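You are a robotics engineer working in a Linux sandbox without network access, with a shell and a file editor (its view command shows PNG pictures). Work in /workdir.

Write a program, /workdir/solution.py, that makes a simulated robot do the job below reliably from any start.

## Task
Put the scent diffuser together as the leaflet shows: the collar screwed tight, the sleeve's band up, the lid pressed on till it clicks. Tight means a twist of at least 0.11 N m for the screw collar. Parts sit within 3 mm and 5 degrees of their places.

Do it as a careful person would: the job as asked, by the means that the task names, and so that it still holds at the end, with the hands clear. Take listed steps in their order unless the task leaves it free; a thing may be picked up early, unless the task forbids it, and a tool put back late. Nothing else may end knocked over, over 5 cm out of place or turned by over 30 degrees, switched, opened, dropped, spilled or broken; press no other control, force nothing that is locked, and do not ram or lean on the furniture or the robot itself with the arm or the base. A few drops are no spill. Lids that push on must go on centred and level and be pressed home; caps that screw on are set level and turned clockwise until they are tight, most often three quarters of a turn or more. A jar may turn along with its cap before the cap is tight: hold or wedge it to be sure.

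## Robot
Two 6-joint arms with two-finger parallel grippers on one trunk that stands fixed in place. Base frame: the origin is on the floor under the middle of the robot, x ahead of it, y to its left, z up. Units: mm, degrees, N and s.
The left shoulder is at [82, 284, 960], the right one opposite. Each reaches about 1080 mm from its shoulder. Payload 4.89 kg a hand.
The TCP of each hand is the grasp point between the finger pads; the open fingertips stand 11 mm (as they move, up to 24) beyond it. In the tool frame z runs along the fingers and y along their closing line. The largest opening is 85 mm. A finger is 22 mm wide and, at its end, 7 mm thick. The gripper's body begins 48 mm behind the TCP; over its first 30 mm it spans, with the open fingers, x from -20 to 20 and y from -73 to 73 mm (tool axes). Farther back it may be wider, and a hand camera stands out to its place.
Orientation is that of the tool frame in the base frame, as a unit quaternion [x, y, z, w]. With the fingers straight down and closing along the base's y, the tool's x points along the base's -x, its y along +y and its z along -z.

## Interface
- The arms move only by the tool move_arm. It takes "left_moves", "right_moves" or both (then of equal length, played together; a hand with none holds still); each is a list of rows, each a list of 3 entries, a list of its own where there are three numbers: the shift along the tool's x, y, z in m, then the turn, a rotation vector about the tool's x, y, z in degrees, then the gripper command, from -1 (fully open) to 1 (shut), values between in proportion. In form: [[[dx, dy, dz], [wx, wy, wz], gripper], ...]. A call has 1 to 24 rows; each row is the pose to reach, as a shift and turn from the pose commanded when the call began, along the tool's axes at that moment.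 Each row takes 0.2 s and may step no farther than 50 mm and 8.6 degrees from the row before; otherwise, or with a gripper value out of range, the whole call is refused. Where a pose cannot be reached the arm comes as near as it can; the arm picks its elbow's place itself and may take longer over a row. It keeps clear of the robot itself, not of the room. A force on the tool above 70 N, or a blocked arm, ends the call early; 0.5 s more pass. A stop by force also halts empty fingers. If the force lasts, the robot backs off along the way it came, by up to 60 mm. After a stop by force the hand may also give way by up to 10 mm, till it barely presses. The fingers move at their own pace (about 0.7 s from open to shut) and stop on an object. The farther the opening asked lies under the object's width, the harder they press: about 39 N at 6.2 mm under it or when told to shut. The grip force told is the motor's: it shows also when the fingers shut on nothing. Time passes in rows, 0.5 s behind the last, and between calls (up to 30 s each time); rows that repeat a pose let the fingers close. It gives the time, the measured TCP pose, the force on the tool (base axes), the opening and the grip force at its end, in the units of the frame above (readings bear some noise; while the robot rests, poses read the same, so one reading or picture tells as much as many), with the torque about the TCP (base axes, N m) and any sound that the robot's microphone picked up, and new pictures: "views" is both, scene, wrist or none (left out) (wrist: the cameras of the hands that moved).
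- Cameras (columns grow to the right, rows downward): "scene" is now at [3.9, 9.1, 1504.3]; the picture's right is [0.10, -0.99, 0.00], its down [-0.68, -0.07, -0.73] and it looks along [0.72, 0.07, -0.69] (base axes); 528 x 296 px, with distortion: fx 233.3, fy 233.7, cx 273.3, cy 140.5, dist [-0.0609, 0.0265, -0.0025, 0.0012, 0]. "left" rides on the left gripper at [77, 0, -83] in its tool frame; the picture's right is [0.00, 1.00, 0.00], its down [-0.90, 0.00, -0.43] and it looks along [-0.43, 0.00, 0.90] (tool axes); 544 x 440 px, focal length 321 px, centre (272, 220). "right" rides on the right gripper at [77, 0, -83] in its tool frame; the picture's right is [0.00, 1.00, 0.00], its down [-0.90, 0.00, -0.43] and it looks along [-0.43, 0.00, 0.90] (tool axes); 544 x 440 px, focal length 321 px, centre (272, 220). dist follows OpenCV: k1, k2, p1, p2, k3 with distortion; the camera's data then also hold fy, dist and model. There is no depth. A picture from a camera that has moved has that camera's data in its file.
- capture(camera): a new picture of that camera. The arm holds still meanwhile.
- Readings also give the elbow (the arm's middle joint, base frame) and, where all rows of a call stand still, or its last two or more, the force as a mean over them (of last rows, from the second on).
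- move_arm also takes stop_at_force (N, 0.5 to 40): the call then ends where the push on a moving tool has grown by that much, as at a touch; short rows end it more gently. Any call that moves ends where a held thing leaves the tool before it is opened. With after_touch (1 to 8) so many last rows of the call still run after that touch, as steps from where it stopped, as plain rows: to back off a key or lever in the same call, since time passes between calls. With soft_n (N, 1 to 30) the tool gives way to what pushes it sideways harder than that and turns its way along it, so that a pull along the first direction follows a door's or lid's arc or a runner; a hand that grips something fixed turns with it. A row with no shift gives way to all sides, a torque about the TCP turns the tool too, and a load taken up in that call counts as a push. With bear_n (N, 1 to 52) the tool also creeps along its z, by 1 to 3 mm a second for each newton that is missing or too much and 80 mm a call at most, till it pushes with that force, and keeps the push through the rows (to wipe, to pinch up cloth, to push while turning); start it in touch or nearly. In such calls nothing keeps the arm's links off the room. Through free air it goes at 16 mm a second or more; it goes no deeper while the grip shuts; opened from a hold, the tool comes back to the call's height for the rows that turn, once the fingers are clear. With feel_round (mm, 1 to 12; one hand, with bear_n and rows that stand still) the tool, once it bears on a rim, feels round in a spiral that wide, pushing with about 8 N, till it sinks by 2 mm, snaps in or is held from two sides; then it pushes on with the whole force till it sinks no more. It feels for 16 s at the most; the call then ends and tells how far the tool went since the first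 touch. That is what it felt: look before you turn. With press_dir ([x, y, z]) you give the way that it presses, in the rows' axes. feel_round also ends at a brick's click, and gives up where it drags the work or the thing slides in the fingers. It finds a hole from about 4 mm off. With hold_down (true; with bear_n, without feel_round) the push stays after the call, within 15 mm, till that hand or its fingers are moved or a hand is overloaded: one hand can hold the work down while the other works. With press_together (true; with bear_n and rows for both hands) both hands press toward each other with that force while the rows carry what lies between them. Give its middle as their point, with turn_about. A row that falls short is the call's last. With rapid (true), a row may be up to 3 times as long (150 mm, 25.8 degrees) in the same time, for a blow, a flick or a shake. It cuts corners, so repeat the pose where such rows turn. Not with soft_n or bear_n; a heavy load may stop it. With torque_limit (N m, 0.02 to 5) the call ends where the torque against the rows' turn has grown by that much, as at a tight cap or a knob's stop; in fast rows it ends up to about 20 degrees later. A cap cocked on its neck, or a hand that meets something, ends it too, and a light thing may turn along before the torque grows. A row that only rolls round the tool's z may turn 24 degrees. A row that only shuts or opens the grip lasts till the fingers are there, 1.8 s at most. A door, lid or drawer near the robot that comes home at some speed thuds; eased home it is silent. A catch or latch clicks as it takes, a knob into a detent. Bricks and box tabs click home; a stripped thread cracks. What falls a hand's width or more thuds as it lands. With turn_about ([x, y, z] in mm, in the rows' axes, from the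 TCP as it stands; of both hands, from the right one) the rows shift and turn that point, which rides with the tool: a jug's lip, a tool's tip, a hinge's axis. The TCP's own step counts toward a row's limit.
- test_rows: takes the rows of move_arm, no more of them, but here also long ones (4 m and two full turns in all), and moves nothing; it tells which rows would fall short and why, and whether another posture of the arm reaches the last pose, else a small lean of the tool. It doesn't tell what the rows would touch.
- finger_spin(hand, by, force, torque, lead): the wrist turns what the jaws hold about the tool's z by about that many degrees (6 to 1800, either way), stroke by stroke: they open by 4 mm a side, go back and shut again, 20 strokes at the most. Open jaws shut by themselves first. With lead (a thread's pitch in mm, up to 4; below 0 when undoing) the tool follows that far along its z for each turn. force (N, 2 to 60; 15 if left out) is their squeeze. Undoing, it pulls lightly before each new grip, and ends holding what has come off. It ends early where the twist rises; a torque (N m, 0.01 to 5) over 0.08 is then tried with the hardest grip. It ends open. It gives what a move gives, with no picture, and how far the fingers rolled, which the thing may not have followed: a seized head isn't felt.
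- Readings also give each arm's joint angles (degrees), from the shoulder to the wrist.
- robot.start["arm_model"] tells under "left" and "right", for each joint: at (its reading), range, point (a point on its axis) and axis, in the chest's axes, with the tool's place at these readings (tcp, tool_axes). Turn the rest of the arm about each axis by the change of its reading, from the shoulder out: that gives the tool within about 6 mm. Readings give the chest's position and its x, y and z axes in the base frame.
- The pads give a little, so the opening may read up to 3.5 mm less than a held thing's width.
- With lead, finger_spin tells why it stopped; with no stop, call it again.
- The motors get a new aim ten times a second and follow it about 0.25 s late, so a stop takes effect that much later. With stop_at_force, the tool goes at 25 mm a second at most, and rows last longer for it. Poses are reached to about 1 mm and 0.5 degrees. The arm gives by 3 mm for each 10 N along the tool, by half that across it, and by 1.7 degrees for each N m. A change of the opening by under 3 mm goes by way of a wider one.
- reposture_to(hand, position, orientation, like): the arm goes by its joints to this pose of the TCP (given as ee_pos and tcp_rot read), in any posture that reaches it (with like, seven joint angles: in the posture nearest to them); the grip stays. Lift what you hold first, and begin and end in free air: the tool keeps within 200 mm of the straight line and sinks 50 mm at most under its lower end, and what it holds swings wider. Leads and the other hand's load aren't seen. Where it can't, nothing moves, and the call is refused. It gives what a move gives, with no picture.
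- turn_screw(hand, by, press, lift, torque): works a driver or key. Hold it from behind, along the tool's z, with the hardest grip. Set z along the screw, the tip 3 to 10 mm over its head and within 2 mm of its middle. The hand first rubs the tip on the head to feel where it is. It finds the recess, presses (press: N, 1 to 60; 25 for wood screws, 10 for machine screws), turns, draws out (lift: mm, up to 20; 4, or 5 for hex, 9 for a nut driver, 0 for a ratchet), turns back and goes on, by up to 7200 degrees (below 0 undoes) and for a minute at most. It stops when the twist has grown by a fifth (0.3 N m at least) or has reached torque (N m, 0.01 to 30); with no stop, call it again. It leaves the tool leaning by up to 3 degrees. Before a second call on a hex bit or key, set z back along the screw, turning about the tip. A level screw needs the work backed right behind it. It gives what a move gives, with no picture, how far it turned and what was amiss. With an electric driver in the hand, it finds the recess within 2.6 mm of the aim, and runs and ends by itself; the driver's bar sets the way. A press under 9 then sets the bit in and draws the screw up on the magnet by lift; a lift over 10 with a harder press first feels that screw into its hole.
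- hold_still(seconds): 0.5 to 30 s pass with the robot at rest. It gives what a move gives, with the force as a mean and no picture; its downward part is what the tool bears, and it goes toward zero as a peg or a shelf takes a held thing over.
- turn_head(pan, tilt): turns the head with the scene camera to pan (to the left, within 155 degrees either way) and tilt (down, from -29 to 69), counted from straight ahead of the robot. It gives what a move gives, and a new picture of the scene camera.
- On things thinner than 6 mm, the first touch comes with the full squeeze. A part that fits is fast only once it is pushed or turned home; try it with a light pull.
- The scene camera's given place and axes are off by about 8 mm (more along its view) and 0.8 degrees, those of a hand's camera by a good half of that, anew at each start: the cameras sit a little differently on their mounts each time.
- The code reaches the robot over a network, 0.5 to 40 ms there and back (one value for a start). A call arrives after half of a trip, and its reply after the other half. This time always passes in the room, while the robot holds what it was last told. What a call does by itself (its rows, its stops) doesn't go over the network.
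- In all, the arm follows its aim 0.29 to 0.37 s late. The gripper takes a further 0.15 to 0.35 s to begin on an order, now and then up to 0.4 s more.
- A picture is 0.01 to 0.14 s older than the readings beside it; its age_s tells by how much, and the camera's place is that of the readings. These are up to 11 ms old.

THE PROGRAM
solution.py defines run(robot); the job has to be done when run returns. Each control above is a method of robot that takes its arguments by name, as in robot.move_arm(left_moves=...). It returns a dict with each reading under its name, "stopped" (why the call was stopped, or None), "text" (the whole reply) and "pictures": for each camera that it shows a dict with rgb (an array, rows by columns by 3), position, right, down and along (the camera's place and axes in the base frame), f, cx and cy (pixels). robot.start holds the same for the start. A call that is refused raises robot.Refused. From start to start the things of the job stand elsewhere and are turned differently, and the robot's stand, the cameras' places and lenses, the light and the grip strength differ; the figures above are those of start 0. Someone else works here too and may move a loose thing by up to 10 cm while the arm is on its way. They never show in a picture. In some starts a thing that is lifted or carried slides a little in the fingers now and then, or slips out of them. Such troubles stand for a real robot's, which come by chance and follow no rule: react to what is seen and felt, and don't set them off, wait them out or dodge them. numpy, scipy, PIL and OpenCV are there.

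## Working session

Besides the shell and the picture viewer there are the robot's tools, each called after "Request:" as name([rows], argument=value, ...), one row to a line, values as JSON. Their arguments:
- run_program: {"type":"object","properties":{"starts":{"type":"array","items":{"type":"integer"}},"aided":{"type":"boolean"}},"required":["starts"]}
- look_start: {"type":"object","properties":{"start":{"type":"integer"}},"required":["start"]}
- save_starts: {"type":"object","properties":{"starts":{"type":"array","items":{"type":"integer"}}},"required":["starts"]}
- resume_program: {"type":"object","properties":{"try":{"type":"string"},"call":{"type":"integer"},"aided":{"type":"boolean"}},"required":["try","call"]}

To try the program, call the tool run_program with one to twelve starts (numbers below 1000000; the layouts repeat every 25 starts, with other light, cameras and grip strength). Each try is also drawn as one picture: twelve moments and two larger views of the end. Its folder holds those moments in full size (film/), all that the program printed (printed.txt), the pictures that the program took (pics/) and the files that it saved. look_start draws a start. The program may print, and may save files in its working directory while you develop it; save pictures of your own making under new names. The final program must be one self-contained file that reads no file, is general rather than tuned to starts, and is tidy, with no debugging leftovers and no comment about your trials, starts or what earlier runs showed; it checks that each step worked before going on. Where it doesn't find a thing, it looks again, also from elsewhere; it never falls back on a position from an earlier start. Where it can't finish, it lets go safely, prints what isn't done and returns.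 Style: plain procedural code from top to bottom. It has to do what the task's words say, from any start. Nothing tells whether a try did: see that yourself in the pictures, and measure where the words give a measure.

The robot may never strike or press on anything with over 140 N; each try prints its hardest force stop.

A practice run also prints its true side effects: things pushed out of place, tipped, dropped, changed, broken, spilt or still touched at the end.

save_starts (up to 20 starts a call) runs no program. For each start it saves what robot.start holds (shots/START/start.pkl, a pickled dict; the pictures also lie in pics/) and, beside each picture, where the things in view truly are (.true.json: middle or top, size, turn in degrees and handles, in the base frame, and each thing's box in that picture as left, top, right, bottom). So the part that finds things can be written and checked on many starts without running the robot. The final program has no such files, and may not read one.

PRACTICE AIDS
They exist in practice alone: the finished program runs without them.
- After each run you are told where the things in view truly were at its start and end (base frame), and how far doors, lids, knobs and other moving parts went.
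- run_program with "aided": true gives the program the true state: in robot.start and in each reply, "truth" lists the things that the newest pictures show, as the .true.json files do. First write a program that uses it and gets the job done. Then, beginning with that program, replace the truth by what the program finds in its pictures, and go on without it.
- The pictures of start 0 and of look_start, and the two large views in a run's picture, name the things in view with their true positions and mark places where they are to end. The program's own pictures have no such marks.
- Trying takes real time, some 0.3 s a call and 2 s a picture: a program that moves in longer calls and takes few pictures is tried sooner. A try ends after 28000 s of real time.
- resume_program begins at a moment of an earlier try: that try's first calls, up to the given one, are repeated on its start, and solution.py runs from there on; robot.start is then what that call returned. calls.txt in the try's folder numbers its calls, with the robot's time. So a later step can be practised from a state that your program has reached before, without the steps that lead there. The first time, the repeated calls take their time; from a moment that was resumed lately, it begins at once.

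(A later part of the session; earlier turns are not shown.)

View /workdir/dev/o.png

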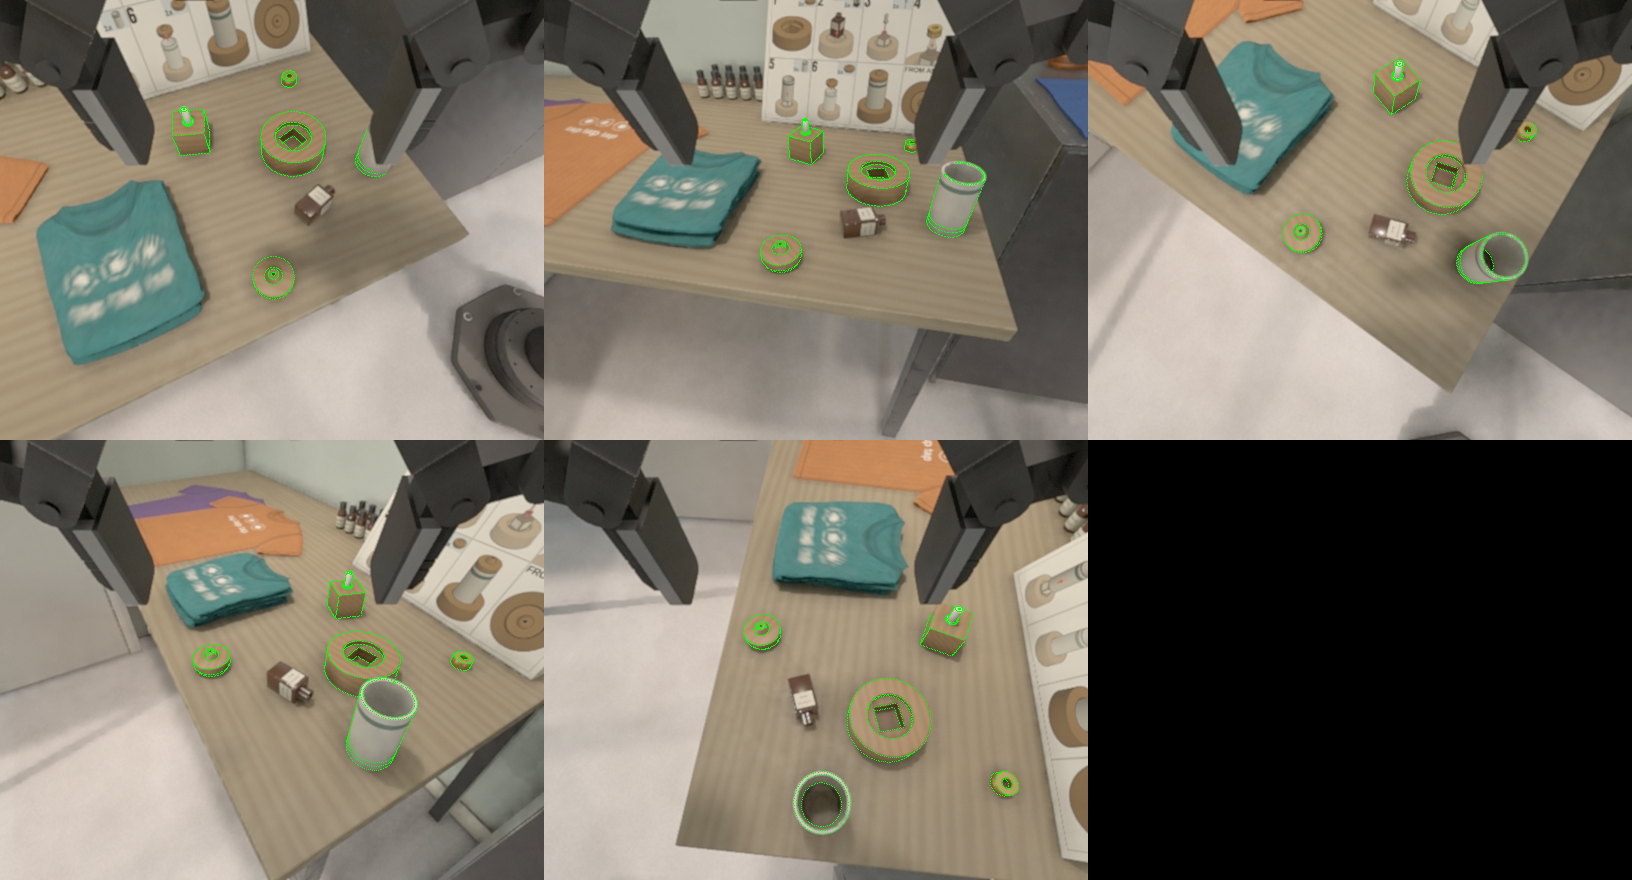

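```bash
cd /workdir && ls && wc -l src/*.py && cat src/a_shapes.py src/b_vision.py
```

```text
dev
pics
runs
shots
solution.py
src
start0
  189 src/a_shapes.py
  204 src/b_vision.py
  193 src/c_find.py
  205 src/d_move.py
  125 src/e_look.py
  444 src/f_job.py
   83 src/z_harness.py
 1443 total
"""Puts the scent diffuser together: flask, nozzle, collar, sleeve and lid, in that order.

Lengths are in mm and angles in degrees. A pose is a 4 x 4 matrix in the base frame. A part's own
frame lies in the middle of its foot, with z along its axis. `job` holds all that is known so far.
"""
from itertools import combinations, product
from types import SimpleNamespace

import cv2
import numpy as np
from scipy.optimize import least_squares
from scipy.spatial.transform import Rotation

SIDE = {'left': 1, 'right': -1}
OTHER = {'left': 'right', 'right': 'left'}
UP = np.array([0.0, 0.0, 1.0])

# Each thing as pieces: form, half width, bottom, top, colour. A piece without a colour is a hollow.
SHAPES = {
    'base': [('round', 51.7, 0, 37.5, 'wood'), ('round', 29.2, 29.5, 38, None), ('square', 16.7, 10, 30, None)],
    'block': [('square', 24.8, 0, 50, 'wood'), ('round', 3, 5, 51, None)],
    'flask': [('round', 8.9, 51, 66, 'red'), ('square', 15.7, 44, 51, 'red'), ('square', 15.7, 0, 44, 'glass'),
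              ('round', 4.4, 5, 67, None)],
    'nozzle': [('round', 1.85, 0, 43, 'white'), ('round', 8.5, 43, 45, 'white'), ('round', 5.9, 45, 70, 'white')],
    'collar': [('round', 13.7, 0, 15, 'brass'), ('round', 6.1, 0, 16, None), ('round', 9.5, -1, 12, None)],
    'sleeve': [('round', 28, 0, 78.5, 'white'), ('round', 28, 78.5, 86.2, 'teal'), ('round', 28, 86.2, 95, 'white'),
               ('round', 24.8, -1, 96, None)],
    'lid': [('round', 24.6, 0, 7, 'wood'), ('round', 27.6, 7, 19, 'wood'), ('round', 7, 19, 29, 'wood')],
}
# The rims that show as edges in a picture: form, half width, height.
RIMS = {
    'base': [('round', 51.9, 1), ('round', 51.5, 37.3), ('round', 29, 36.8), ('round', 29.2, 29.9),
             ('square', 16.6, 29.4), ('square', 16.7, 10.5)],
    'block': [('square', 24.8, 0.7), ('square', 24.9, 50)],
    'flask': [('square', 15.6, 0.8), ('square', 15.9, 51), ('round', 8.9, 51.5), ('round', 8.9, 66), ('round', 4.6, 66)],
    'nozzle': [('round', 1.8, 0.5), ('round', 8.5, 43.2), ('round', 8.4, 45.2), ('round', 6, 45.2),
               ('round', 4.7, 70), ('round', 1, 70.2)],
    'collar': [('round', 13.9, 0.6), ('round', 9.5, 0), ('round', 13.6, 15), ('round', 6.1, 15)],
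    'sleeve': [('round', 27.8, 0), ('round', 25, 0), ('round', 28, 78.5), ('round', 28, 86.2), ('round', 28, 95),
               ('round', 24.8, 94.8)],
    'lid': [('round', 24.6, 0), ('round', 27.7, 6.8), ('round', 27.6, 18.7), ('round', 11.9, 21.3), ('round', 7, 29),
            ('round', 2.7, 29.4)],
}
LABEL = 12.6, 25, 46.4  # half width, bottom and top of the label on each face of the flask

ORDER = ['flask', 'nozzle', 'collar', 'sleeve', 'lid']
WIDTH = {'flask': 32, 'nozzle': 12, 'collar': 27.5, 'sleeve': 55.7, 'lid': 55}  # where the fingers hold it
FINGER_FLOOR = {'flask': 31, 'nozzle': 48, 'collar': 2.5, 'sleeve': 52, 'lid': 9}  # the fingers stay above this
SEAT = {'flask': 10, 'nozzle': 33, 'collar': 73, 'sleeve': 30, 'lid': 119}  # its foot over the base's, when set on
HOME = {**SEAT, 'collar': 67, 'lid': 118}  # the same, when screwed or pressed home
MOUTH = {'flask': 20, 'nozzle': 43, 'collar': 18, 'sleeve': 8, 'lid': 6}  # how far over its seat the fit begins


class Setback(Exception):
    """A step did not work out and has to be begun again."""


# ---------------------------------------------------------------- geometry

def pose_of(position=(0, 0, 0), rotation=np.eye(3)):
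    pose = np.eye(4)
    pose[:3, :3], pose[:3, 3] = rotation, position
    return pose


def turn(axes, *angles):
    return Rotation.from_euler(axes, angles if len(angles) > 1 else angles[0], degrees=True).as_matrix()


def nudge(step):
    """The pose that is three shifts and a rotation vector away from the origin."""
    return pose_of(step[:3], Rotation.from_rotvec(step[3:], degrees=True).as_matrix())


def step_of(pose):
    return np.r_[pose[:3, 3], Rotation.from_matrix(pose[:3, :3]).as_rotvec(degrees=True)]


def shifted(poses, shift):
    poses = np.array(poses)
    poses[..., :3, 3] += shift
    return poses


def outward(pose, points):
    return np.asarray(points) @ pose[:3, :3].T + pose[:3, 3]


def inward(pose, points):
    return (np.asarray(points) - pose[:3, 3]) @ pose[:3, :3]


def unit(vectors):
    return vectors / (np.linalg.norm(vectors, axis=-1, keepdims=True) + 1e-9)


def lean(pose):
    return np.degrees(np.arccos(np.clip(pose[2, 2], -1, 1)))


def bearing(vector):
    return np.degrees(np.arctan2(vector[1], vector[0]))


def wrapped(angle, period=360):
    return (angle + period / 2) % period - period / 2


def scene(job, **assumed):
    """The poses of all things whose places are known or assumed. Mounted parts go along with the base."""
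    things = {**job.things, **assumed}
    mounted = {name: things['base'] @ place for name, place in job.mounted.items() if 'base' in things}
    return {**mounted, **things}


def without(things, *names):
    return {name: pose for name, pose in things.items() if name not in names}


def seat_of(job, name, heights=SEAT):
    return shifted(job.things['base'], UP * heights[name])


def height_of(name):
    return max(top for _, _, _, top, colour in SHAPES[name] if colour)


def middle_of(name, pose):
    return outward(pose, UP * height_of(name) / 2)


def spun(name, pose, angle):
    """The pose turned about the vertical through the thing's middle."""
    pivot = pose_of(middle_of(name, pose))
    return pivot @ pose_of(rotation=turn('z', angle)) @ np.linalg.inv(pivot) @ pose


def flipped(name, pose):
    """The pose with the thing's two ends swapped."""
    return pose @ pose_of(UP * height_of(name), turn('x', 180))


def distance_to(name, pose, points):
    """How far the points lie outside a thing; below zero inside it."""
    x, y, z = np.moveaxis(inward(pose, points), -1, 0)
    radial = {'round': np.hypot(x, y), 'square': np.maximum(abs(x), abs(y))}
    distance = np.inf
    for form, half, bottom, top, colour in SHAPES[name]:
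        piece = np.maximum(radial[form] - half, np.maximum(bottom - z, z - top))
        distance = np.minimum(distance, piece) if colour else np.maximum(distance, -piece)
    return distance


def segment(start, end, spacing=2.5):
    count = max(2, int(np.linalg.norm(np.subtract(end, start)) / spacing))
    points = np.linspace(start, end, count + 2)[1:-1]
    return np.hstack([points, np.tile(unit(np.subtract(end, start)), (count, 1))])


def polygon(corners):
    return [segment(corners[k - 1], corners[k]) for k in range(len(corners))]


def outline(name, eye):
    """Points on a thing's edges, each with its tangent, for an eye in the thing's own frame."""
    square = np.array([[1, 1], [-1, 1], [-1, -1], [1, -1]])
    lines = []
    for form, half, z in RIMS[name]:
        if form == 'round':
            a = np.linspace(0, 2 * np.pi, int(8 + 2.5 * half), endpoint=False)
            lines.append(np.c_[half * np.cos(a), half * np.sin(a), z + 0 * a, -np.sin(a), np.cos(a), 0 * a])
        else:
            lines += polygon(np.c_[half * square, [z] * 4])
    for form, half, bottom, top, colour in SHAPES[name]:
        graze = np.arccos(min(1, half / (np.hypot(eye[0], eye[1]) + 1e-9)))
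        sides = np.radians(bearing(eye)) + np.array([graze, -graze])
        corners = half * (np.c_[np.cos(sides), np.sin(sides)] if form == 'round' else square)
        if colour and top - bottom > 3:
            lines += [segment([*corner, bottom], [*corner, top]) for corner in corners]
    if name == 'flask':
        half, bottom, top = LABEL
        label = np.array([[16, -half, bottom], [16, half, bottom], [16, half, top], [16, -half, top]])
        lines += [line for quarter in range(4) for line in polygon(label @ turn('z', 90 * quarter))]
    return np.vstack(lines)


def fingertip(gap):
    """How far the fingertips stand beyond the TCP at this opening."""
    return np.sqrt(57 ** 2 - (gap / 2 - 4.5) ** 2) - 32


# ---------------------------------------------------------------- pictures

def make_view(reply, hand):
    """A hand camera's picture with all that is needed to measure in it."""
    picture = reply['pictures'][hand]
    u, _, v = np.linalg.svd(np.array([picture['right'], picture['down'], picture['along']]).T)
    rgb = picture['rgb'].astype(np.float32)
    tone = cv2.GaussianBlur(rgb, (0, 0), 0.6) / (cv2.GaussianBlur(rgb.mean(2), (0, 0), 8)[..., None] + 15)
    dx, dy = (cv2.Sobel(tone, cv2.CV_32F, a, 1 - a, scale=1 / 8) for a in (1, 0))
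    slopes = np.dstack([(dx * dx).mean(2), 2 * (dx * dy).mean(2), (dy * dy).mean(2)])
    return SimpleNamespace(hand=hand, given=pose_of(picture['position'], u @ v), f=picture['f'],
                           centre=np.array([picture['cx'], picture['cy']]), rgb=picture['rgb'], tone=tone,
                           slopes=cv2.GaussianBlur(slopes, (0, 0), 0.8), tool=tool_pose(reply, hand),
                           gap=reply[hand + '_finger_gap'], load=None)


def tool_pose(reply, hand):
    return pose_of(reply[hand + '_ee_pos'], Rotation.from_quat(reply[hand + '_tcp_rot']).as_matrix())


def camera_of(job, view):
    return view.given @ job.mount[view.hand]


def project(job, view, points):
    seen = inward(camera_of(job, view), points)
    return seen[..., :2] / np.maximum(seen[..., 2:], 1) * view.f + view.centre


def rays(view, camera, pixels):
    return unit(np.insert((pixels - view.centre) / view.f, 2, 1, axis=-1) @ camera[:3, :3].T)


def sample(image, pixels):
    """The image's values between its pixels; zero outside it."""
    shape = pixels.shape[:-1] + image.shape[2:]
    if not pixels.size:
        return np.zeros(shape)
    where = pixels.reshape(len(pixels), -1, 2).astype(np.float32)
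    return cv2.remap(image, where, None, cv2.INTER_LINEAR).reshape(shape)


def clear_of_fingers(job, view, with_load=True):
    """One where the picture shows the room and zero where it shows the gripper or its load."""
    half, tip = view.gap / 2, fingertip(view.gap)
    pad = [(11, half, tip), (11, half + 7, tip), (11, half, tip - 38), (11, half + 14, tip - 38)]
    link = [(12, half, tip - 38), (12, half + 16, tip - 34), (16, 14, -85), (16, 73, -85), (16, half + 33, -52)]
    hulls = [np.vstack([np.multiply(piece, (1, side, 1)), np.multiply(piece, (-1, side, 1))])
             for piece, side in product((pad, link), (1, -1))]
    mask = np.ones(view.rgb.shape[:2], np.float32)
    for corners in hulls + ([view.load] if with_load and view.load is not None else []):
        pixels = project(job, view, outward(view.tool, corners))
        cv2.fillConvexPoly(mask, cv2.convexHull(pixels.astype(np.int32)), 0)
    return cv2.erode(mask, np.ones((5, 5)), borderValue=0)


def feature_pairs(views):
    """Spots that two pictures have in common, for every pair of pictures."""
    sift = cv2.SIFT_create(contrastThreshold=0.01, enable_precise_upscale=True)
    spots = [sift.detectAndCompute(cv2.cvtColor(view.rgb, cv2.COLOR_RGB2GRAY), None) for view in views]
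    pairs = []
    for (a, (keys_a, marks_a)), (b, (keys_b, marks_b)) in combinations(zip(views, spots), 2):
        if min(len(keys_a), len(keys_b)) < 5 or np.linalg.norm((a.given - b.given)[:3, 3]) < 30:
            continue
        at_a, at_b = cv2.KeyPoint_convert(keys_a), cv2.KeyPoint_convert(keys_b)
        possible = abs(ray_miss(np.eye(4), a, b, at_a[:, None], at_b[None])) < 9
        nearest = cv2.BFMatcher().knnMatch(marks_a, marks_b, k=2, mask=possible.astype(np.uint8), compactResult=True)
        both = np.array([(at_a[two[0].queryIdx], at_b[two[0].trainIdx]) for two in nearest if len(two) == 2
                         and two[0].distance < min(0.65 * two[1].distance, 250) and keys_a[two[0].queryIdx].size < 8])
        if len(both) >= 3:
            pairs.append((a, b, *both[np.linalg.norm(both[:, 0] - both[:, 1], axis=1) > 4].transpose(1, 0, 2)))
    return pairs


def ray_miss(mount, a, b, pixels_a, pixels_b):
    """By how many pixels the rays to a spot in two views miss each other."""
    first, second = a.given @ mount, b.given @ mount
    baseline = unit((second - first)[:3, 3])
    ray_a, ray_b = rays(a, first, pixels_a), rays(b, second, pixels_b)
    across_a, across_b = np.cross(baseline, ray_a), np.cross(baseline, ray_b)
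    return a.f * (across_a * ray_b).sum(-1) / np.sqrt((across_a ** 2).sum(-1) + (across_b ** 2).sum(-1))


def calibrate(job, hand, views):
    """Finds how a hand's camera really sits on its mount, from the spots that its pictures have in common."""
    pairs = feature_pairs(views)
    spread, step = np.array([4, 4, 6, 0.5, 0.5, 0.5]), np.zeros(6)

    def misses(step, scale):
        softened = [np.arctan(ray_miss(nudge(step), *pair) / scale) * scale / 0.6 for pair in pairs]
        return np.concatenate(softened + [step / spread])

    for scale in (3, 1.5, 0.7):
        fit = least_squares(misses, step, x_scale=spread, args=(scale,))
        step = fit.x
    job.mount[hand] = nudge(step)
    job.mount_weight[hand] = fit.jac.T @ fit.jac / 4 + np.diag(spread ** -2.0)


# ---------------------------------------------------------------- fitting shapes to edges

def visible_edges(job, view, name, pose):
    """The edge points of a thing that this view shows, and the edges' normals in the picture."""
    eye = camera_of(job, view)[:3, 3]
    edges = outline(name, inward(pose, eye))
    points, tangents = outward(pose, edges[:, :3]), edges[:, 3:] @ pose[:3, :3].T
    pixels = project(job, view, points)
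    along = project(job, view, points + tangents) - pixels
    shown = sample(clear_of_fingers(job, view, name != job.held), pixels) > 0.99
    sight = points[:, None] + unit(eye - points)[:, None] * np.arange(2, 130, 1.6)[:, None]
    for other, where in scene(job, **{name: pose}).items():
        if np.linalg.norm((where - pose)[:3, 3]) < 200:
            shown[shown] = distance_to(other, where, sight[shown]).min(1, initial=1) > -0.4
    return points[shown], unit(along[shown, ::-1] * [-1, 1])


def edge_strength(job, view, points, normals):
    """From zero to one: how clear an edge the picture has at these points, across these normals."""
    slopes = sample(view.slopes, project(job, view, points))
    nx, ny = normals.T
    across = slopes[..., 0] * nx * nx + slopes[..., 1] * nx * ny + slopes[..., 2] * ny * ny
    contrast = np.maximum(2 * across - slopes[..., 0] - slopes[..., 2], 0)
    return contrast / (contrast + 0.03 ** 2)


def edge_offsets(job, view, points, normals, reach):
    """How far along its normal the picture's edge lies from each point, and how much that counts."""
    steps = np.arange(-reach - 1, reach + 1.01, 0.5)
    profile = sample(view.tone, project(job, view, points)[:, None] + normals[:, None] * steps[:, None])
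    slope = np.sqrt(((profile[:, 2:] - profile[:, :-2]) ** 2).mean(2))
    before, here, after = slope[:, :-2], slope[:, 1:-1], slope[:, 2:]
    peaks = here * (here > before) * (here >= after) * np.exp(-(steps[2:-2] / reach) ** 2)
    best = np.arange(len(points)), peaks.argmax(1)
    between = 0.25 * (before - after)[best] / np.minimum((before + after - 2 * here)[best], -1e-6)
    weight = (peaks[best] > 0) * here[best] ** 2 / (here[best] ** 2 + 0.06 ** 2)
    return steps[2:-2][best[1]] + np.clip(between, -0.5, 0.5), weight


def edge_equations(job, view, name, pose, pivot, reach):
    """Weighted linear equations for a nudge of the thing about the pivot and of the camera on its mount."""
    points, normals = visible_edges(job, view, name, pose)
    offsets, weight = edge_offsets(job, view, points, normals, reach)
    camera = camera_of(job, view)
    seen = inward(camera, points)
    pull = view.f / seen[:, 2:] * np.c_[normals, -(normals * seen[:, :2]).sum(1) / seen[:, 2]]
    pull_there = pull @ camera[:3, :3].T @ pivot[:3, :3]
    rows = np.c_[pull_there, np.radians(np.cross(inward(pivot, points), pull_there)),
                 -pull, -np.radians(np.cross(seen, pull)), offsets]
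    return rows * np.sqrt(weight / (1 + (3 * offsets / reach) ** 2))[:, None]


def refine(job, views, name, pose, freedom, axes=np.eye(3)):
    """Draws a pose onto the pictures' edges; freedom tells how far it may shift and turn about the axes."""
    total, stiffness = np.zeros(6), np.diag(np.maximum(freedom, 1e-3) ** -2.0)
    for reach in (3, 2.5, 2, 1.5, 1.5):
        pivot = pose_of(middle_of(name, pose), axes)
        rows = np.vstack([edge_equations(job, view, name, pose, pivot, reach) for view in views])
        step = np.linalg.solve(rows[:, :6].T @ rows[:, :6] + stiffness, rows[:, :6].T @ rows[:, 12] - stiffness @ total)
        total += step
        pose = pivot @ nudge(step) @ np.linalg.inv(pivot) @ pose
    return pose


def best_nudge(job, views, name, pose, choices, axes=np.eye(3)):
    """Tries all combinations of the choices for the six ways to move and gives the pose that fits best."""
    steps = np.array(list(product(*choices)), float)
    turns = Rotation.from_rotvec(steps[:, 3:], degrees=True).as_matrix()
    pivot = pose_of(middle_of(name, pose), axes)
    score = np.zeros(len(steps))
    for view in views:
        points, normals = visible_edges(job, view, name, pose)
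        moved = inward(pivot, points) @ turns.transpose(0, 2, 1) + steps[:, None, :3]
        score += edge_strength(job, view, outward(pivot, moved), normals).sum(1)
    return pivot @ nudge(steps[score.argmax()]) @ np.linalg.inv(pivot) @ pose


def support(job, views, name, pose):
    """The share of a thing's edges that the pictures bear out."""
    found = np.concatenate([edge_strength(job, view, *visible_edges(job, view, name, pose)) for view in views])
    return found.sum() / (len(found) + 10)


def calibrate_on_parts(job, hand, views):
    """Fits a camera's mount and the places of the standing things to its pictures, all together."""
    things = job.things
    size = 6 * len(things) + 6
    drift = np.zeros(size)
    prior = np.diag(np.tile([0.01, 0.01, 0.01, 1e6, 1e6, 0.01], len(things) + 1))
    prior[-6:, -6:] = job.mount_weight[hand]
    for reach in (5, 4, 3, 2, 1.5, 1.5):
        normal, target = prior.copy(), -prior @ drift
        pivots = [pose_of(middle_of(name, pose)) for name, pose in things.items()]
        for (k, name), view in product(enumerate(things), views):
            rows = edge_equations(job, view, name, things[name], pivots[k], reach)
            columns = np.r_[6 * k:6 * k + 6, size - 6:size]
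            normal[np.ix_(columns, columns)] += rows[:, :12].T @ rows[:, :12]
            target[columns] += rows[:, :12].T @ rows[:, 12]
        steps = np.linalg.solve(normal, target)
        drift += steps
        for name, pivot, step in zip(things, pivots, steps.reshape(-1, 6)):
            things[name] = pivot @ nudge(step) @ np.linalg.inv(pivot) @ things[name]
        job.mount[hand] = job.mount[hand] @ nudge(steps[-6:])
```

```bash
cd /workdir && cat src/c_find.py src/d_move.py
```

```text
# ---------------------------------------------------------------- finding things

# Colours as ranges of log(red / green), log(green / blue), their difference and log(brightness),
# each counted from the table's own.
COLOURS = {
    'table': [(-0.045, 0.045), (-0.06, 0.06), (-1, 1), (-1.0, 0.5)],
    'wood': [(0.055, 0.24), (0.02, 0.38), (-0.16, 0.07), (-1.3, 0.5)],
    'red': [(0.0, 1.5), (-0.3, 0.6), (0.08, 1.5), (-3, -0.25)],
    'brass': [(-0.15, 0.3), (0.15, 1.5), (-1.5, -0.19), (-1.6, 1.5)],
    'white': [(-0.24, -0.03), (-0.3, -0.035), (-0.12, 0.15), (-1.0, 1.5)],
}
# The leans at which each thing can rest on the table.
LEANS = {'base': [0], 'block': [0], 'flask': [0, 90], 'nozzle': [0, 96], 'collar': [0, 90, 180],
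         'sleeve': [0, 90, 180], 'lid': [0, 90, 155, 180]}
NOZZLE_IN_BLOCK = 7  # height of the nozzle's foot over the table
SURE = 0.56  # the share of its edges that must show for a thing to count as seen
CELL, CELLS, LEVELS = 4, 240, 40  # the grid in which things are sought


def tints(view):
    logs = np.log(cv2.GaussianBlur(view.rgb.astype(np.float32), (0, 0), 1) + 8)
    red, blue = logs[..., 0] - logs[..., 1], logs[..., 1] - logs[..., 2]
    return np.dstack([red, blue, red - blue, logs.mean(2)])


def table_tint(views):
    """The commonest warm colour in these pictures, which is the table's."""
    pixels = np.vstack([tints(view)[::3, ::3].reshape(-1, 4) for view in views])
    pixels = pixels[(pixels[:, 0] + pixels[:, 1] > 0.15) & (pixels[:, 3] > 3.6)]
    counts, reds, blues = np.histogram2d(pixels[:, 0], pixels[:, 1], 60, [(-0.15, 0.45), (-0.1, 0.5)])
    i, j = np.unravel_index(cv2.GaussianBlur(counts, (0, 0), 2).argmax(), counts.shape)
    return np.median(pixels[np.hypot(pixels[:, 0] - reds[i], pixels[:, 1] - blues[j]) < 0.05], 0)


def colour_mask(job, view, colour):
    low, high = np.transpose(COLOURS[colour])
    tint = tints(view) - job.tint[view.hand]
    return ((tint > low) & (tint < high)).all(2).astype(np.float32)


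def from_above(job, view, image, height):
    """An image laid onto the grid as if all that it shows lay at this height."""
    lens = np.array([[view.f, 0, view.centre[0]], [0, view.f, view.centre[1]], [0, 0, 1]])
    matrix = lens @ np.linalg.inv(camera_of(job, view))[:3]
    plane = np.c_[matrix[:, :2] * CELL, matrix @ [*job.corner, height, 1]]
    ahead = plane[2, 0] * np.arange(CELLS) + plane[2, 1] * np.arange(CELLS)[:, None] + plane[2, 2] > 1
    laid = cv2.warpPerspective(image, plane, (CELLS, CELLS), flags=cv2.INTER_LINEAR | cv2.WARP_INVERSE_MAP)
    return ahead[..., None] * np.atleast_3d(laid)


def table_height(job, views):
    """The height at which the grain of the table lies alike in all views."""
    grains = []
    for view in views:
        grain = cv2.GaussianBlur(view.tone.mean(2), (0, 0), 1.2) - cv2.GaussianBlur(view.tone.mean(2), (0, 0), 4)
        bare = cv2.erode(colour_mask(job, view, 'table') * clear_of_fingers(job, view), np.ones((3, 3)))
        grains.append(np.clip(grain, -0.02, 0.02) * bare)
    heights, likeness = job.table + np.arange(-130, 130, 2), []
    for height in heights:
        laid = np.array([from_above(job, view, grain, height) for view, grain in zip(views, grains)])
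        likeness.append((laid.sum(0) ** 2).sum() / ((laid ** 2).sum() + 1e-9))
    if max(likeness) < 1.9:
        raise Setback('the pictures of the table do not agree')
    return heights[np.argmax(likeness)]


def colour_votes(job, views, colour, levels):
    """For each cell of the grid: how many views show it in this colour, and how many show it at all."""
    votes = np.zeros((levels, CELLS, CELLS, 2), np.float32)
    for view in views:
        clear = clear_of_fingers(job, view)
        image = np.dstack([colour_mask(job, view, colour) * clear, clear])
        for level in range(levels):
            votes[level] += from_above(job, view, image, job.table + level * CELL)
    return votes[..., 0], votes[..., 1]


def bare_table(job, views):
    shown, seen = (votes[0] for votes in colour_votes(job, views, 'table', 1))
    return (shown > 0.9) & (shown > 0.3 * seen)


def grid_points(job):
    return job.corner + CELL * np.dstack(np.meshgrid(np.arange(CELLS), np.arange(CELLS)))


def map_table(job, views):
    """Notes for each cell how far it lies from anything that is neither bare table nor a known thing."""
    bare = bare_table(job, views)
    points = np.dstack([grid_points(job), np.full((CELLS, CELLS), job.table + 3)])
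    for name, pose in job.things.items():
        bare |= distance_to(name, pose, points) < 22
    bare = cv2.morphologyEx(bare.astype(np.uint8), cv2.MORPH_CLOSE, np.ones((5, 5)))
    job.room = CELL * cv2.distanceTransform(bare, cv2.DIST_L2, 5)


def room_at(job, points):
    i, j = np.moveaxis(np.clip((points[..., :2] - job.corner) / CELL + 0.5, 0, CELLS - 1).astype(int), -1, 0)
    return job.room[j, i]


def resting(name, tilt, heading):
    """The pose in which a thing rests at this lean with its middle over the origin."""
    pose = pose_of(rotation=turn('yz', tilt, heading))
    lowest = outward(pose, outline(name, UP)[:, :3])[:, 2].min() if tilt else -NOZZLE_IN_BLOCK * (name == 'nozzle')
    return shifted(pose, [*-middle_of(name, pose)[:2], -lowest])


def stencil(name):
    """Points within the pieces that have a thing's main colour, and points in a shell around the thing."""
    points = np.random.default_rng(0).uniform([-64, -64, -12], [64, 64, 108], (200000, 3))
    x, y, z = points.T
    inside, gap = False, np.inf
    for form, half, bottom, top, colour in SHAPES[name]:
        if colour and half > 3:
            beyond = np.maximum(np.hypot(x, y) - half, np.maximum(bottom - z, z - top))
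            inside |= (beyond < -1) & (colour == SHAPES[name][0][4])
            gap = np.minimum(gap, beyond - 0.2 * half * (form == 'square'))
    return points[inside][:100], points[(gap > 5) & (gap < 11)][:180]


def colour_share(job, views, name):
    """For each cell of the grid: from zero to one, how well the views agree that it has a thing's main colour."""
    shown, seen = colour_votes(job, views, SHAPES[name][0][4], LEVELS)
    return (shown / (seen + 0.3)) ** 3


def resting_poses(job, views, name):
    """Poses of a thing at rest on the table that fit the colours in the views, each with a score."""
    share = np.pad(colour_share(job, views, name), [(0, 0), (20, 20), (20, 20)])
    ground = (bare_table(job, views) | (job.room > 0)).astype(np.float32)
    vacant = np.minimum(2 * cv2.GaussianBlur(ground, (0, 0), 45 / CELL), 1)
    for other, pose in job.things.items():
        if {name, other} != {'block', 'nozzle'}:
            reach = 55 if other == 'base' else 22
            vacant *= np.linalg.norm(grid_points(job) - middle_of(other, pose)[:2], axis=2) > reach
    found, points = [], stencil(name)
    for tilt in LEANS[name]:
        poses = [resting(name, tilt, heading) for heading in (range(0, 360, 20) if tilt % 180 else [0])]
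        scores = []
        for pose in poses:
            cells = [np.rint(outward(pose, group) / CELL).astype(int) + [20, 20, 0] for group in points]
            inside, around = (np.mean([share[k, j:j + CELLS, i:i + CELLS] for i, j, k in group if k >= 0], 0)
                              for group in cells)
            scores.append((inside - around) * vacant)
        scores = np.array(scores)
        for _ in range(3):
            k, j, i = np.unravel_index(scores.argmax(), scores.shape)
            place = [*(job.corner + CELL * np.array([i, j])), job.table]
            ways = (k, (k + 9) % 18) if tilt == 90 else (k,)
            found += [(scores[k, j, i], shifted(poses[way], place)) for way in ways]
            scores[:, max(j - 8, 0):j + 9, max(i - 8, 0):i + 9] = -1
    return [(score, pose) for score, pose in found if score > 0.1]


def fit_nearby(job, views, name, pose, play):
    """The pose within this play of a thing at rest that fits the pictures best."""
    shifts = np.arange(-play, play + 0.1, 1.5)
    lying = 5 < lean(pose) < 175
    square = any(form == 'square' for form, *_ in SHAPES[name])
    angles = (-12, -6, 0, 6, 12) if lying else range(-45, 45, 9) if square and play > 6 else [0]
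    tried = [best_nudge(job, views, name, spun(name, pose, angle), [shifts, shifts, [0], [0], [0], [0]])
             for angle in angles]
    pose = max(tried, key=lambda one: support(job, views, name, one))
    return refine(job, views, name, pose, [5, 5, 0 if name == 'base' else 2, 3 * lying, 3 * lying, 10])


def plausible(job, name, pose):
    """Tells whether a pose keeps out of the other things and has not been ruled out by a close look."""
    points = outward(pose, outline(name, UP)[:, :3])
    depth = min((distance_to(other, where, points).min() for other, where in job.things.items() if other != name),
                default=0)
    return depth > -5 and not any(
        other == name and np.linalg.norm((where - pose)[:3, 3]) < 12 and where[:3, 2] @ pose[:3, 2] > 0.9
        for other, where in job.ruled_out)


def search(job, views, name):
    """Where a thing is according to these views, or None."""
    candidates = resting_poses(job, views, name)
    if name == 'nozzle' and 'block' in job.things:
        candidates.append((0.3, shifted(job.things['block'], UP * NOZZLE_IN_BLOCK)))
    if name == ORDER[min(len(job.mounted), 4)] and 'base' in job.things:
        candidates.append((0.3, seat_of(job, name)))
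    best, best_merit = None, 0
    for score, pose in candidates:
        pose = fit_nearby(job, views, name, pose, 9)
        share = support(job, views, name, pose)
        if share > SURE - 0.04 and share + score / 3 > best_merit and plausible(job, name, pose):
            best, best_merit = pose, share + score / 3
    return best


# ---------------------------------------------------------------- reach and clearance

DOWN = np.diag([-1.0, 1.0, -1.0])
CAMERA_PLACE, CAMERA_SLANT = np.array([77, 0, -83]), 25.5
UNKNOWN_HEIGHT = 125  # what is not bare table is taken to stand up to this high


def hand_axes(heading, tilt):
    """Fingers down and closing level, then tilted toward the heading; the camera is on the side behind."""
    return turn('yz', -tilt, heading) @ DOWN


def arm_strain(hand, poses):
    """For tool poses: how far the arm is stretched and how far its last joint is rolled."""
    x, z = poses[..., :3, 0], poses[..., :3, 2]
    wrist = poses[..., :3, 3] - 242 * z - [60, 420 * SIDE[hand], 960]
    radius = np.hypot(wrist[..., 0], wrist[..., 1])
    pan = np.arctan2(wrist[..., 1], wrist[..., 0]) + SIDE[hand] * np.arcsin(np.minimum(134 / radius, 1))
    ahead = np.stack([np.cos(pan), np.sin(pan), 0 * pan], -1)
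    link = unit(np.cross(z, np.cross(UP, ahead)))
    forearm_end = wrist - 100 * link
    stretch = np.hypot((forearm_end * ahead).sum(-1), forearm_end[..., 2])
    return stretch, np.degrees(np.arctan2((x * np.cross(z, link)).sum(-1), -(x * link).sum(-1)))


def reachable(hand, poses):
    stretch, roll = arm_strain(hand, poses)
    return (stretch > 200) & (stretch < 808) & (abs(roll) < 168)


def hand_balls(gap):
    """The hand as balls in the tool frame: x, y, z, radius. The first twelve are the fingers' pads."""
    half, tip = gap / 2, fingertip(gap)
    pads = [(8, half + 4, tip - 4, 4), (8, half + 5, tip - 15, 5), (7, half + 7, tip - 28, 7)]
    links = [(6, half + 12, tip - 42, 11), (6, half / 2 + 30, -50, 13), (0, 54, -70, 20), (0, 22, -70, 20)]
    paired = [(x * a, y * b, z, r) for x, y, z, r in pads + links for a in (1, -1) for b in (1, -1)]
    return np.array(paired + [(0, 0, -112, 40), (0, 0, -165, 42), (0, 0, -242, 60), (52, 0, -105, 22),
                              (80, 10, -93, 24), (80, -10, -93, 24)], float)


def load_points(job):
    """The outline of what is held, in the tool frame."""
    return outward(job.grasp, outline(job.held, UP)[::3, :3]) if job.held else None


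def load_balls(job, hand):
    """The hand as it is now, with what it holds and some room for that to slide."""
    balls = hand_balls(job.reply[hand + '_finger_gap'])
    return np.vstack([balls, np.insert(load_points(job), 3, 10, axis=1)]) if job.held else balls


def clearances(job, poses, balls, things):
    """For each tool pose: the room left to the things, the height over the table and the dip into unknown ground."""
    points = np.einsum('...ij,kj->...ki', poses[..., :3, :3], balls[:, :3]) + poses[..., None, :3, 3]
    over_table = points[..., 2] - balls[:, 3] - job.table
    room = np.full(over_table.shape, np.inf)
    for name, pose in things.items():
        room = np.minimum(room, distance_to(name, pose, points) - balls[:, 3])
    dip = np.maximum(UNKNOWN_HEIGHT - over_table, 0) * (room_at(job, points) < balls[:, 3] + 4)
    return room.min(-1), over_table.min(-1), dip.max(-1)


def effort(job, hand, poses, gap, things, touched=(), back=70):
    """How awkward it is to bring the hand to each pose along its fingers; infinite where it cannot be done."""
    approach = np.stack([shifted(poses, -poses[:, :3, 2] * distance) for distance in np.linspace(0, back, 4)], 1)
    balls = hand_balls(gap)
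    pad_room, pad_height, pad_dip = clearances(job, approach, balls[:12], without(things, *touched))
    room, height, dip = clearances(job, approach, balls[12:], things)
    room = np.minimum(np.minimum(pad_room + 3, room), height).min(1)
    stretch, roll = arm_strain(hand, poses)
    tilt = np.degrees(np.arccos(np.clip(-poses[:, 2, 2], -1, 1)))
    wrist_y = poses[:, 1, 3] - 242 * poses[:, 1, 2]
    cost = (tilt + abs(roll) / 10 + 2.5 * np.maximum(22 - room, 0) + np.maximum(dip, pad_dip).max(1) / 2
            + np.maximum(stretch - 780, 0) / 3 + np.maximum(abs(wrist_y) - 280, 0))
    return np.where(reachable(hand, approach).all(1) & (room > 5) & (pad_height[:, 0] > 0), cost, np.inf)


def between(hand, start, end, shares):
    """Poses on the straight way from start to end, turning the way that the wrist's range allows."""
    first, last = (Rotation.from_matrix(pose[:3, :3] @ DOWN).as_euler('ZYX', degrees=True) for pose in (start, end))
    short = wrapped(last - first)
    for change in (short, short - [360 * np.sign(short[0]), 0, 0]):
        probe = line_of_poses(start, end, first, change, np.linspace(0, 1, 20))
        if abs(np.diff(arm_strain(hand, probe)[1])).max() < 180:
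            break
    return line_of_poses(start, end, first, change, shares), np.linalg.norm(change)


def line_of_poses(start, end, angles, change, shares):
    poses = start + np.multiply.outer(shares, end - start)
    poses[:, :3, :3] = Rotation.from_euler('ZYX', angles + np.outer(shares, change), degrees=True).as_matrix() @ DOWN
    return poses


def climb(hand, pose, level, pull):
    """Two corners that lead up from a pose: straight up as far as the arm reaches, then drawn toward the shoulder."""
    column = shifted([pose] * 12, np.outer(np.linspace(0, max(level - pose[2, 3], 0), 12), UP))
    inward_way = unit(np.r_[[60, 286 * SIDE[hand]] - pose[:2, 3], 0])
    return [column[np.flatnonzero(np.r_[True, reachable(hand, column[1:])])[-1]], shifted(column[-1], pull * inward_way)]


def route(job, hand, start, end):
    """The corners of the lowest way from start to end that clears everything."""
    balls, things = load_balls(job, hand), scene(job)
    for pull, rise in product((0, 40, 100), np.r_[-1000, 0:240:8]):
        level = max(start[2, 3], end[2, 3]) + rise
        corners = climb(hand, start, level, pull) + climb(hand, end, level, pull)[::-1]
        poses = np.vstack([between(hand, corners[k], corners[k + 1], np.linspace(0, 1, count))[0]
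                           for k, count in enumerate((8, 40, 8))])
        room, height, dip = clearances(job, poses, balls, things)
        if min(room.min(), height.min()) > 12 and dip.max() < 65 and reachable(hand, poses[9:]).all():
            return corners + [end]
    raise Setback('there is no free way for the hand')


# ---------------------------------------------------------------- moving

def play(job, hand, poses, gap=None, **options):
    """One call of move_arm through these poses. It keeps track of the commanded pose and of the grip."""
    job.gap[hand] = job.gap[hand] if gap is None else gap
    steps = [step_of(np.linalg.inv(job.aim[hand]) @ pose) for pose in poses]
    rows = [[(step[:3] / 1000).tolist(), step[3:].tolist(), 1 - 2 * job.gap[hand] / 85] for step in steps]
    reply = job.reply = job.robot.move_arm(**{hand + '_moves': rows}, **options)
    job.sounds += str(reply.get('heard', ''))
    miss = step_of(np.linalg.inv(poses[-1]) @ tool_pose(reply, hand))
    astray = reply['stopped'] or 'bear_n' in options or np.linalg.norm(miss) > 2.5
    job.aim[hand] = poses[-1] @ nudge(miss if astray else miss / 2)
    if job.held and (reply[hand + '_finger_gap'] < 6 or 'left the tool' in str(reply['stopped'])):
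        name, job.held, job.focus = job.held, None, here(job, hand)[:3, 3]
        raise Setback(f'the {name} is no longer between the fingers')
    return reply


def here(job, hand):
    return tool_pose(job.reply, hand)


def glide(job, hand, end, gap=None, pace=42, **options):
    """A straight move through free air that starts and ends softly."""
    start = job.aim[hand]
    _, angle = between(hand, start, end, [1])
    rows = max(np.linalg.norm((end - start)[:3, 3]) / pace, angle / 8)
    calls = int(rows // 19) + 1
    count = int(np.ceil(rows / calls)) + (3 if rows > 0.3 else 0) + 1
    speeds = np.minimum(np.minimum(np.arange(1, count + 1), np.arange(count, 0, -1)), 3)
    for call in range(calls):
        poses, _ = between(hand, start, end, (call + np.cumsum(speeds) / speeds.sum()) / calls)
        if play(job, hand, poses, gap, **options)['stopped']:
            raise Setback('the arm was stopped on its way: ' + job.reply['stopped'])


def travel(job, hand, end, gap=85):
    """Takes the hand to a pose, over whatever stands between. An empty hand opens to the gap on the way."""
    for corner in route(job, hand, here(job, hand), end):
        if np.linalg.norm(step_of(np.linalg.inv(here(job, hand)) @ corner)) > 2:
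            glide(job, hand, corner, 0 if job.held else gap, pace=20 if job.held else 42)


def align(job, hand, pose):
    """Corrects the hand's place till it is within a fraction of a millimetre, seen from above."""
    for _ in range(4):
        if np.linalg.norm((here(job, hand) - pose)[:2, 3]) > 0.4 or abs((here(job, hand) - pose)[:3, :3]).max() > 0.008:
            glide(job, hand, pose)


def feel_to(job, hand, end, pace, force=4):
    """A slow straight move that ends at a touch. Tells whether there was one."""
    start = job.aim[hand]
    count = int(np.linalg.norm((end - start)[:3, 3]) / pace) + 1
    poses, _ = between(hand, start, end, np.arange(1, count + 1) / count)
    return any(play(job, hand, poses[first:first + 24], stop_at_force=force)['stopped']
               for first in range(0, count, 24))


def set_fingers(job, hand, gap):
    """Opens or shuts the fingers and gives the opening. After a push, it takes back what the arm had given."""
    push = job.reply[hand + '_force'][2]
    play(job, hand, [job.aim[hand]] * 2, gap)
    if gap and push > 3:
        job.aim[hand] = tool_pose(play(job, hand, [shifted(job.aim[hand], UP * push / 2)]), hand)
    return job.reply[hand + '_finger_gap']


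def downward(job, hand):
    """The way down in the tool's axes."""
    return (-job.aim[hand][2, :3]).tolist()


def snapshot(job, hand):
    view = make_view(play(job, hand, [job.aim[hand]], views='wrist'), hand)
    view.load = load_points(job)
    return view


def park(job, hand):
    travel(job, hand, pose_of([430, 430 * SIDE[hand], job.table + 380], DOWN))


def use(job, hand):
    """Clears the other arm away so that this one can work."""
    if job.active != hand:
        park(job, OTHER[hand])
    job.active = hand
```

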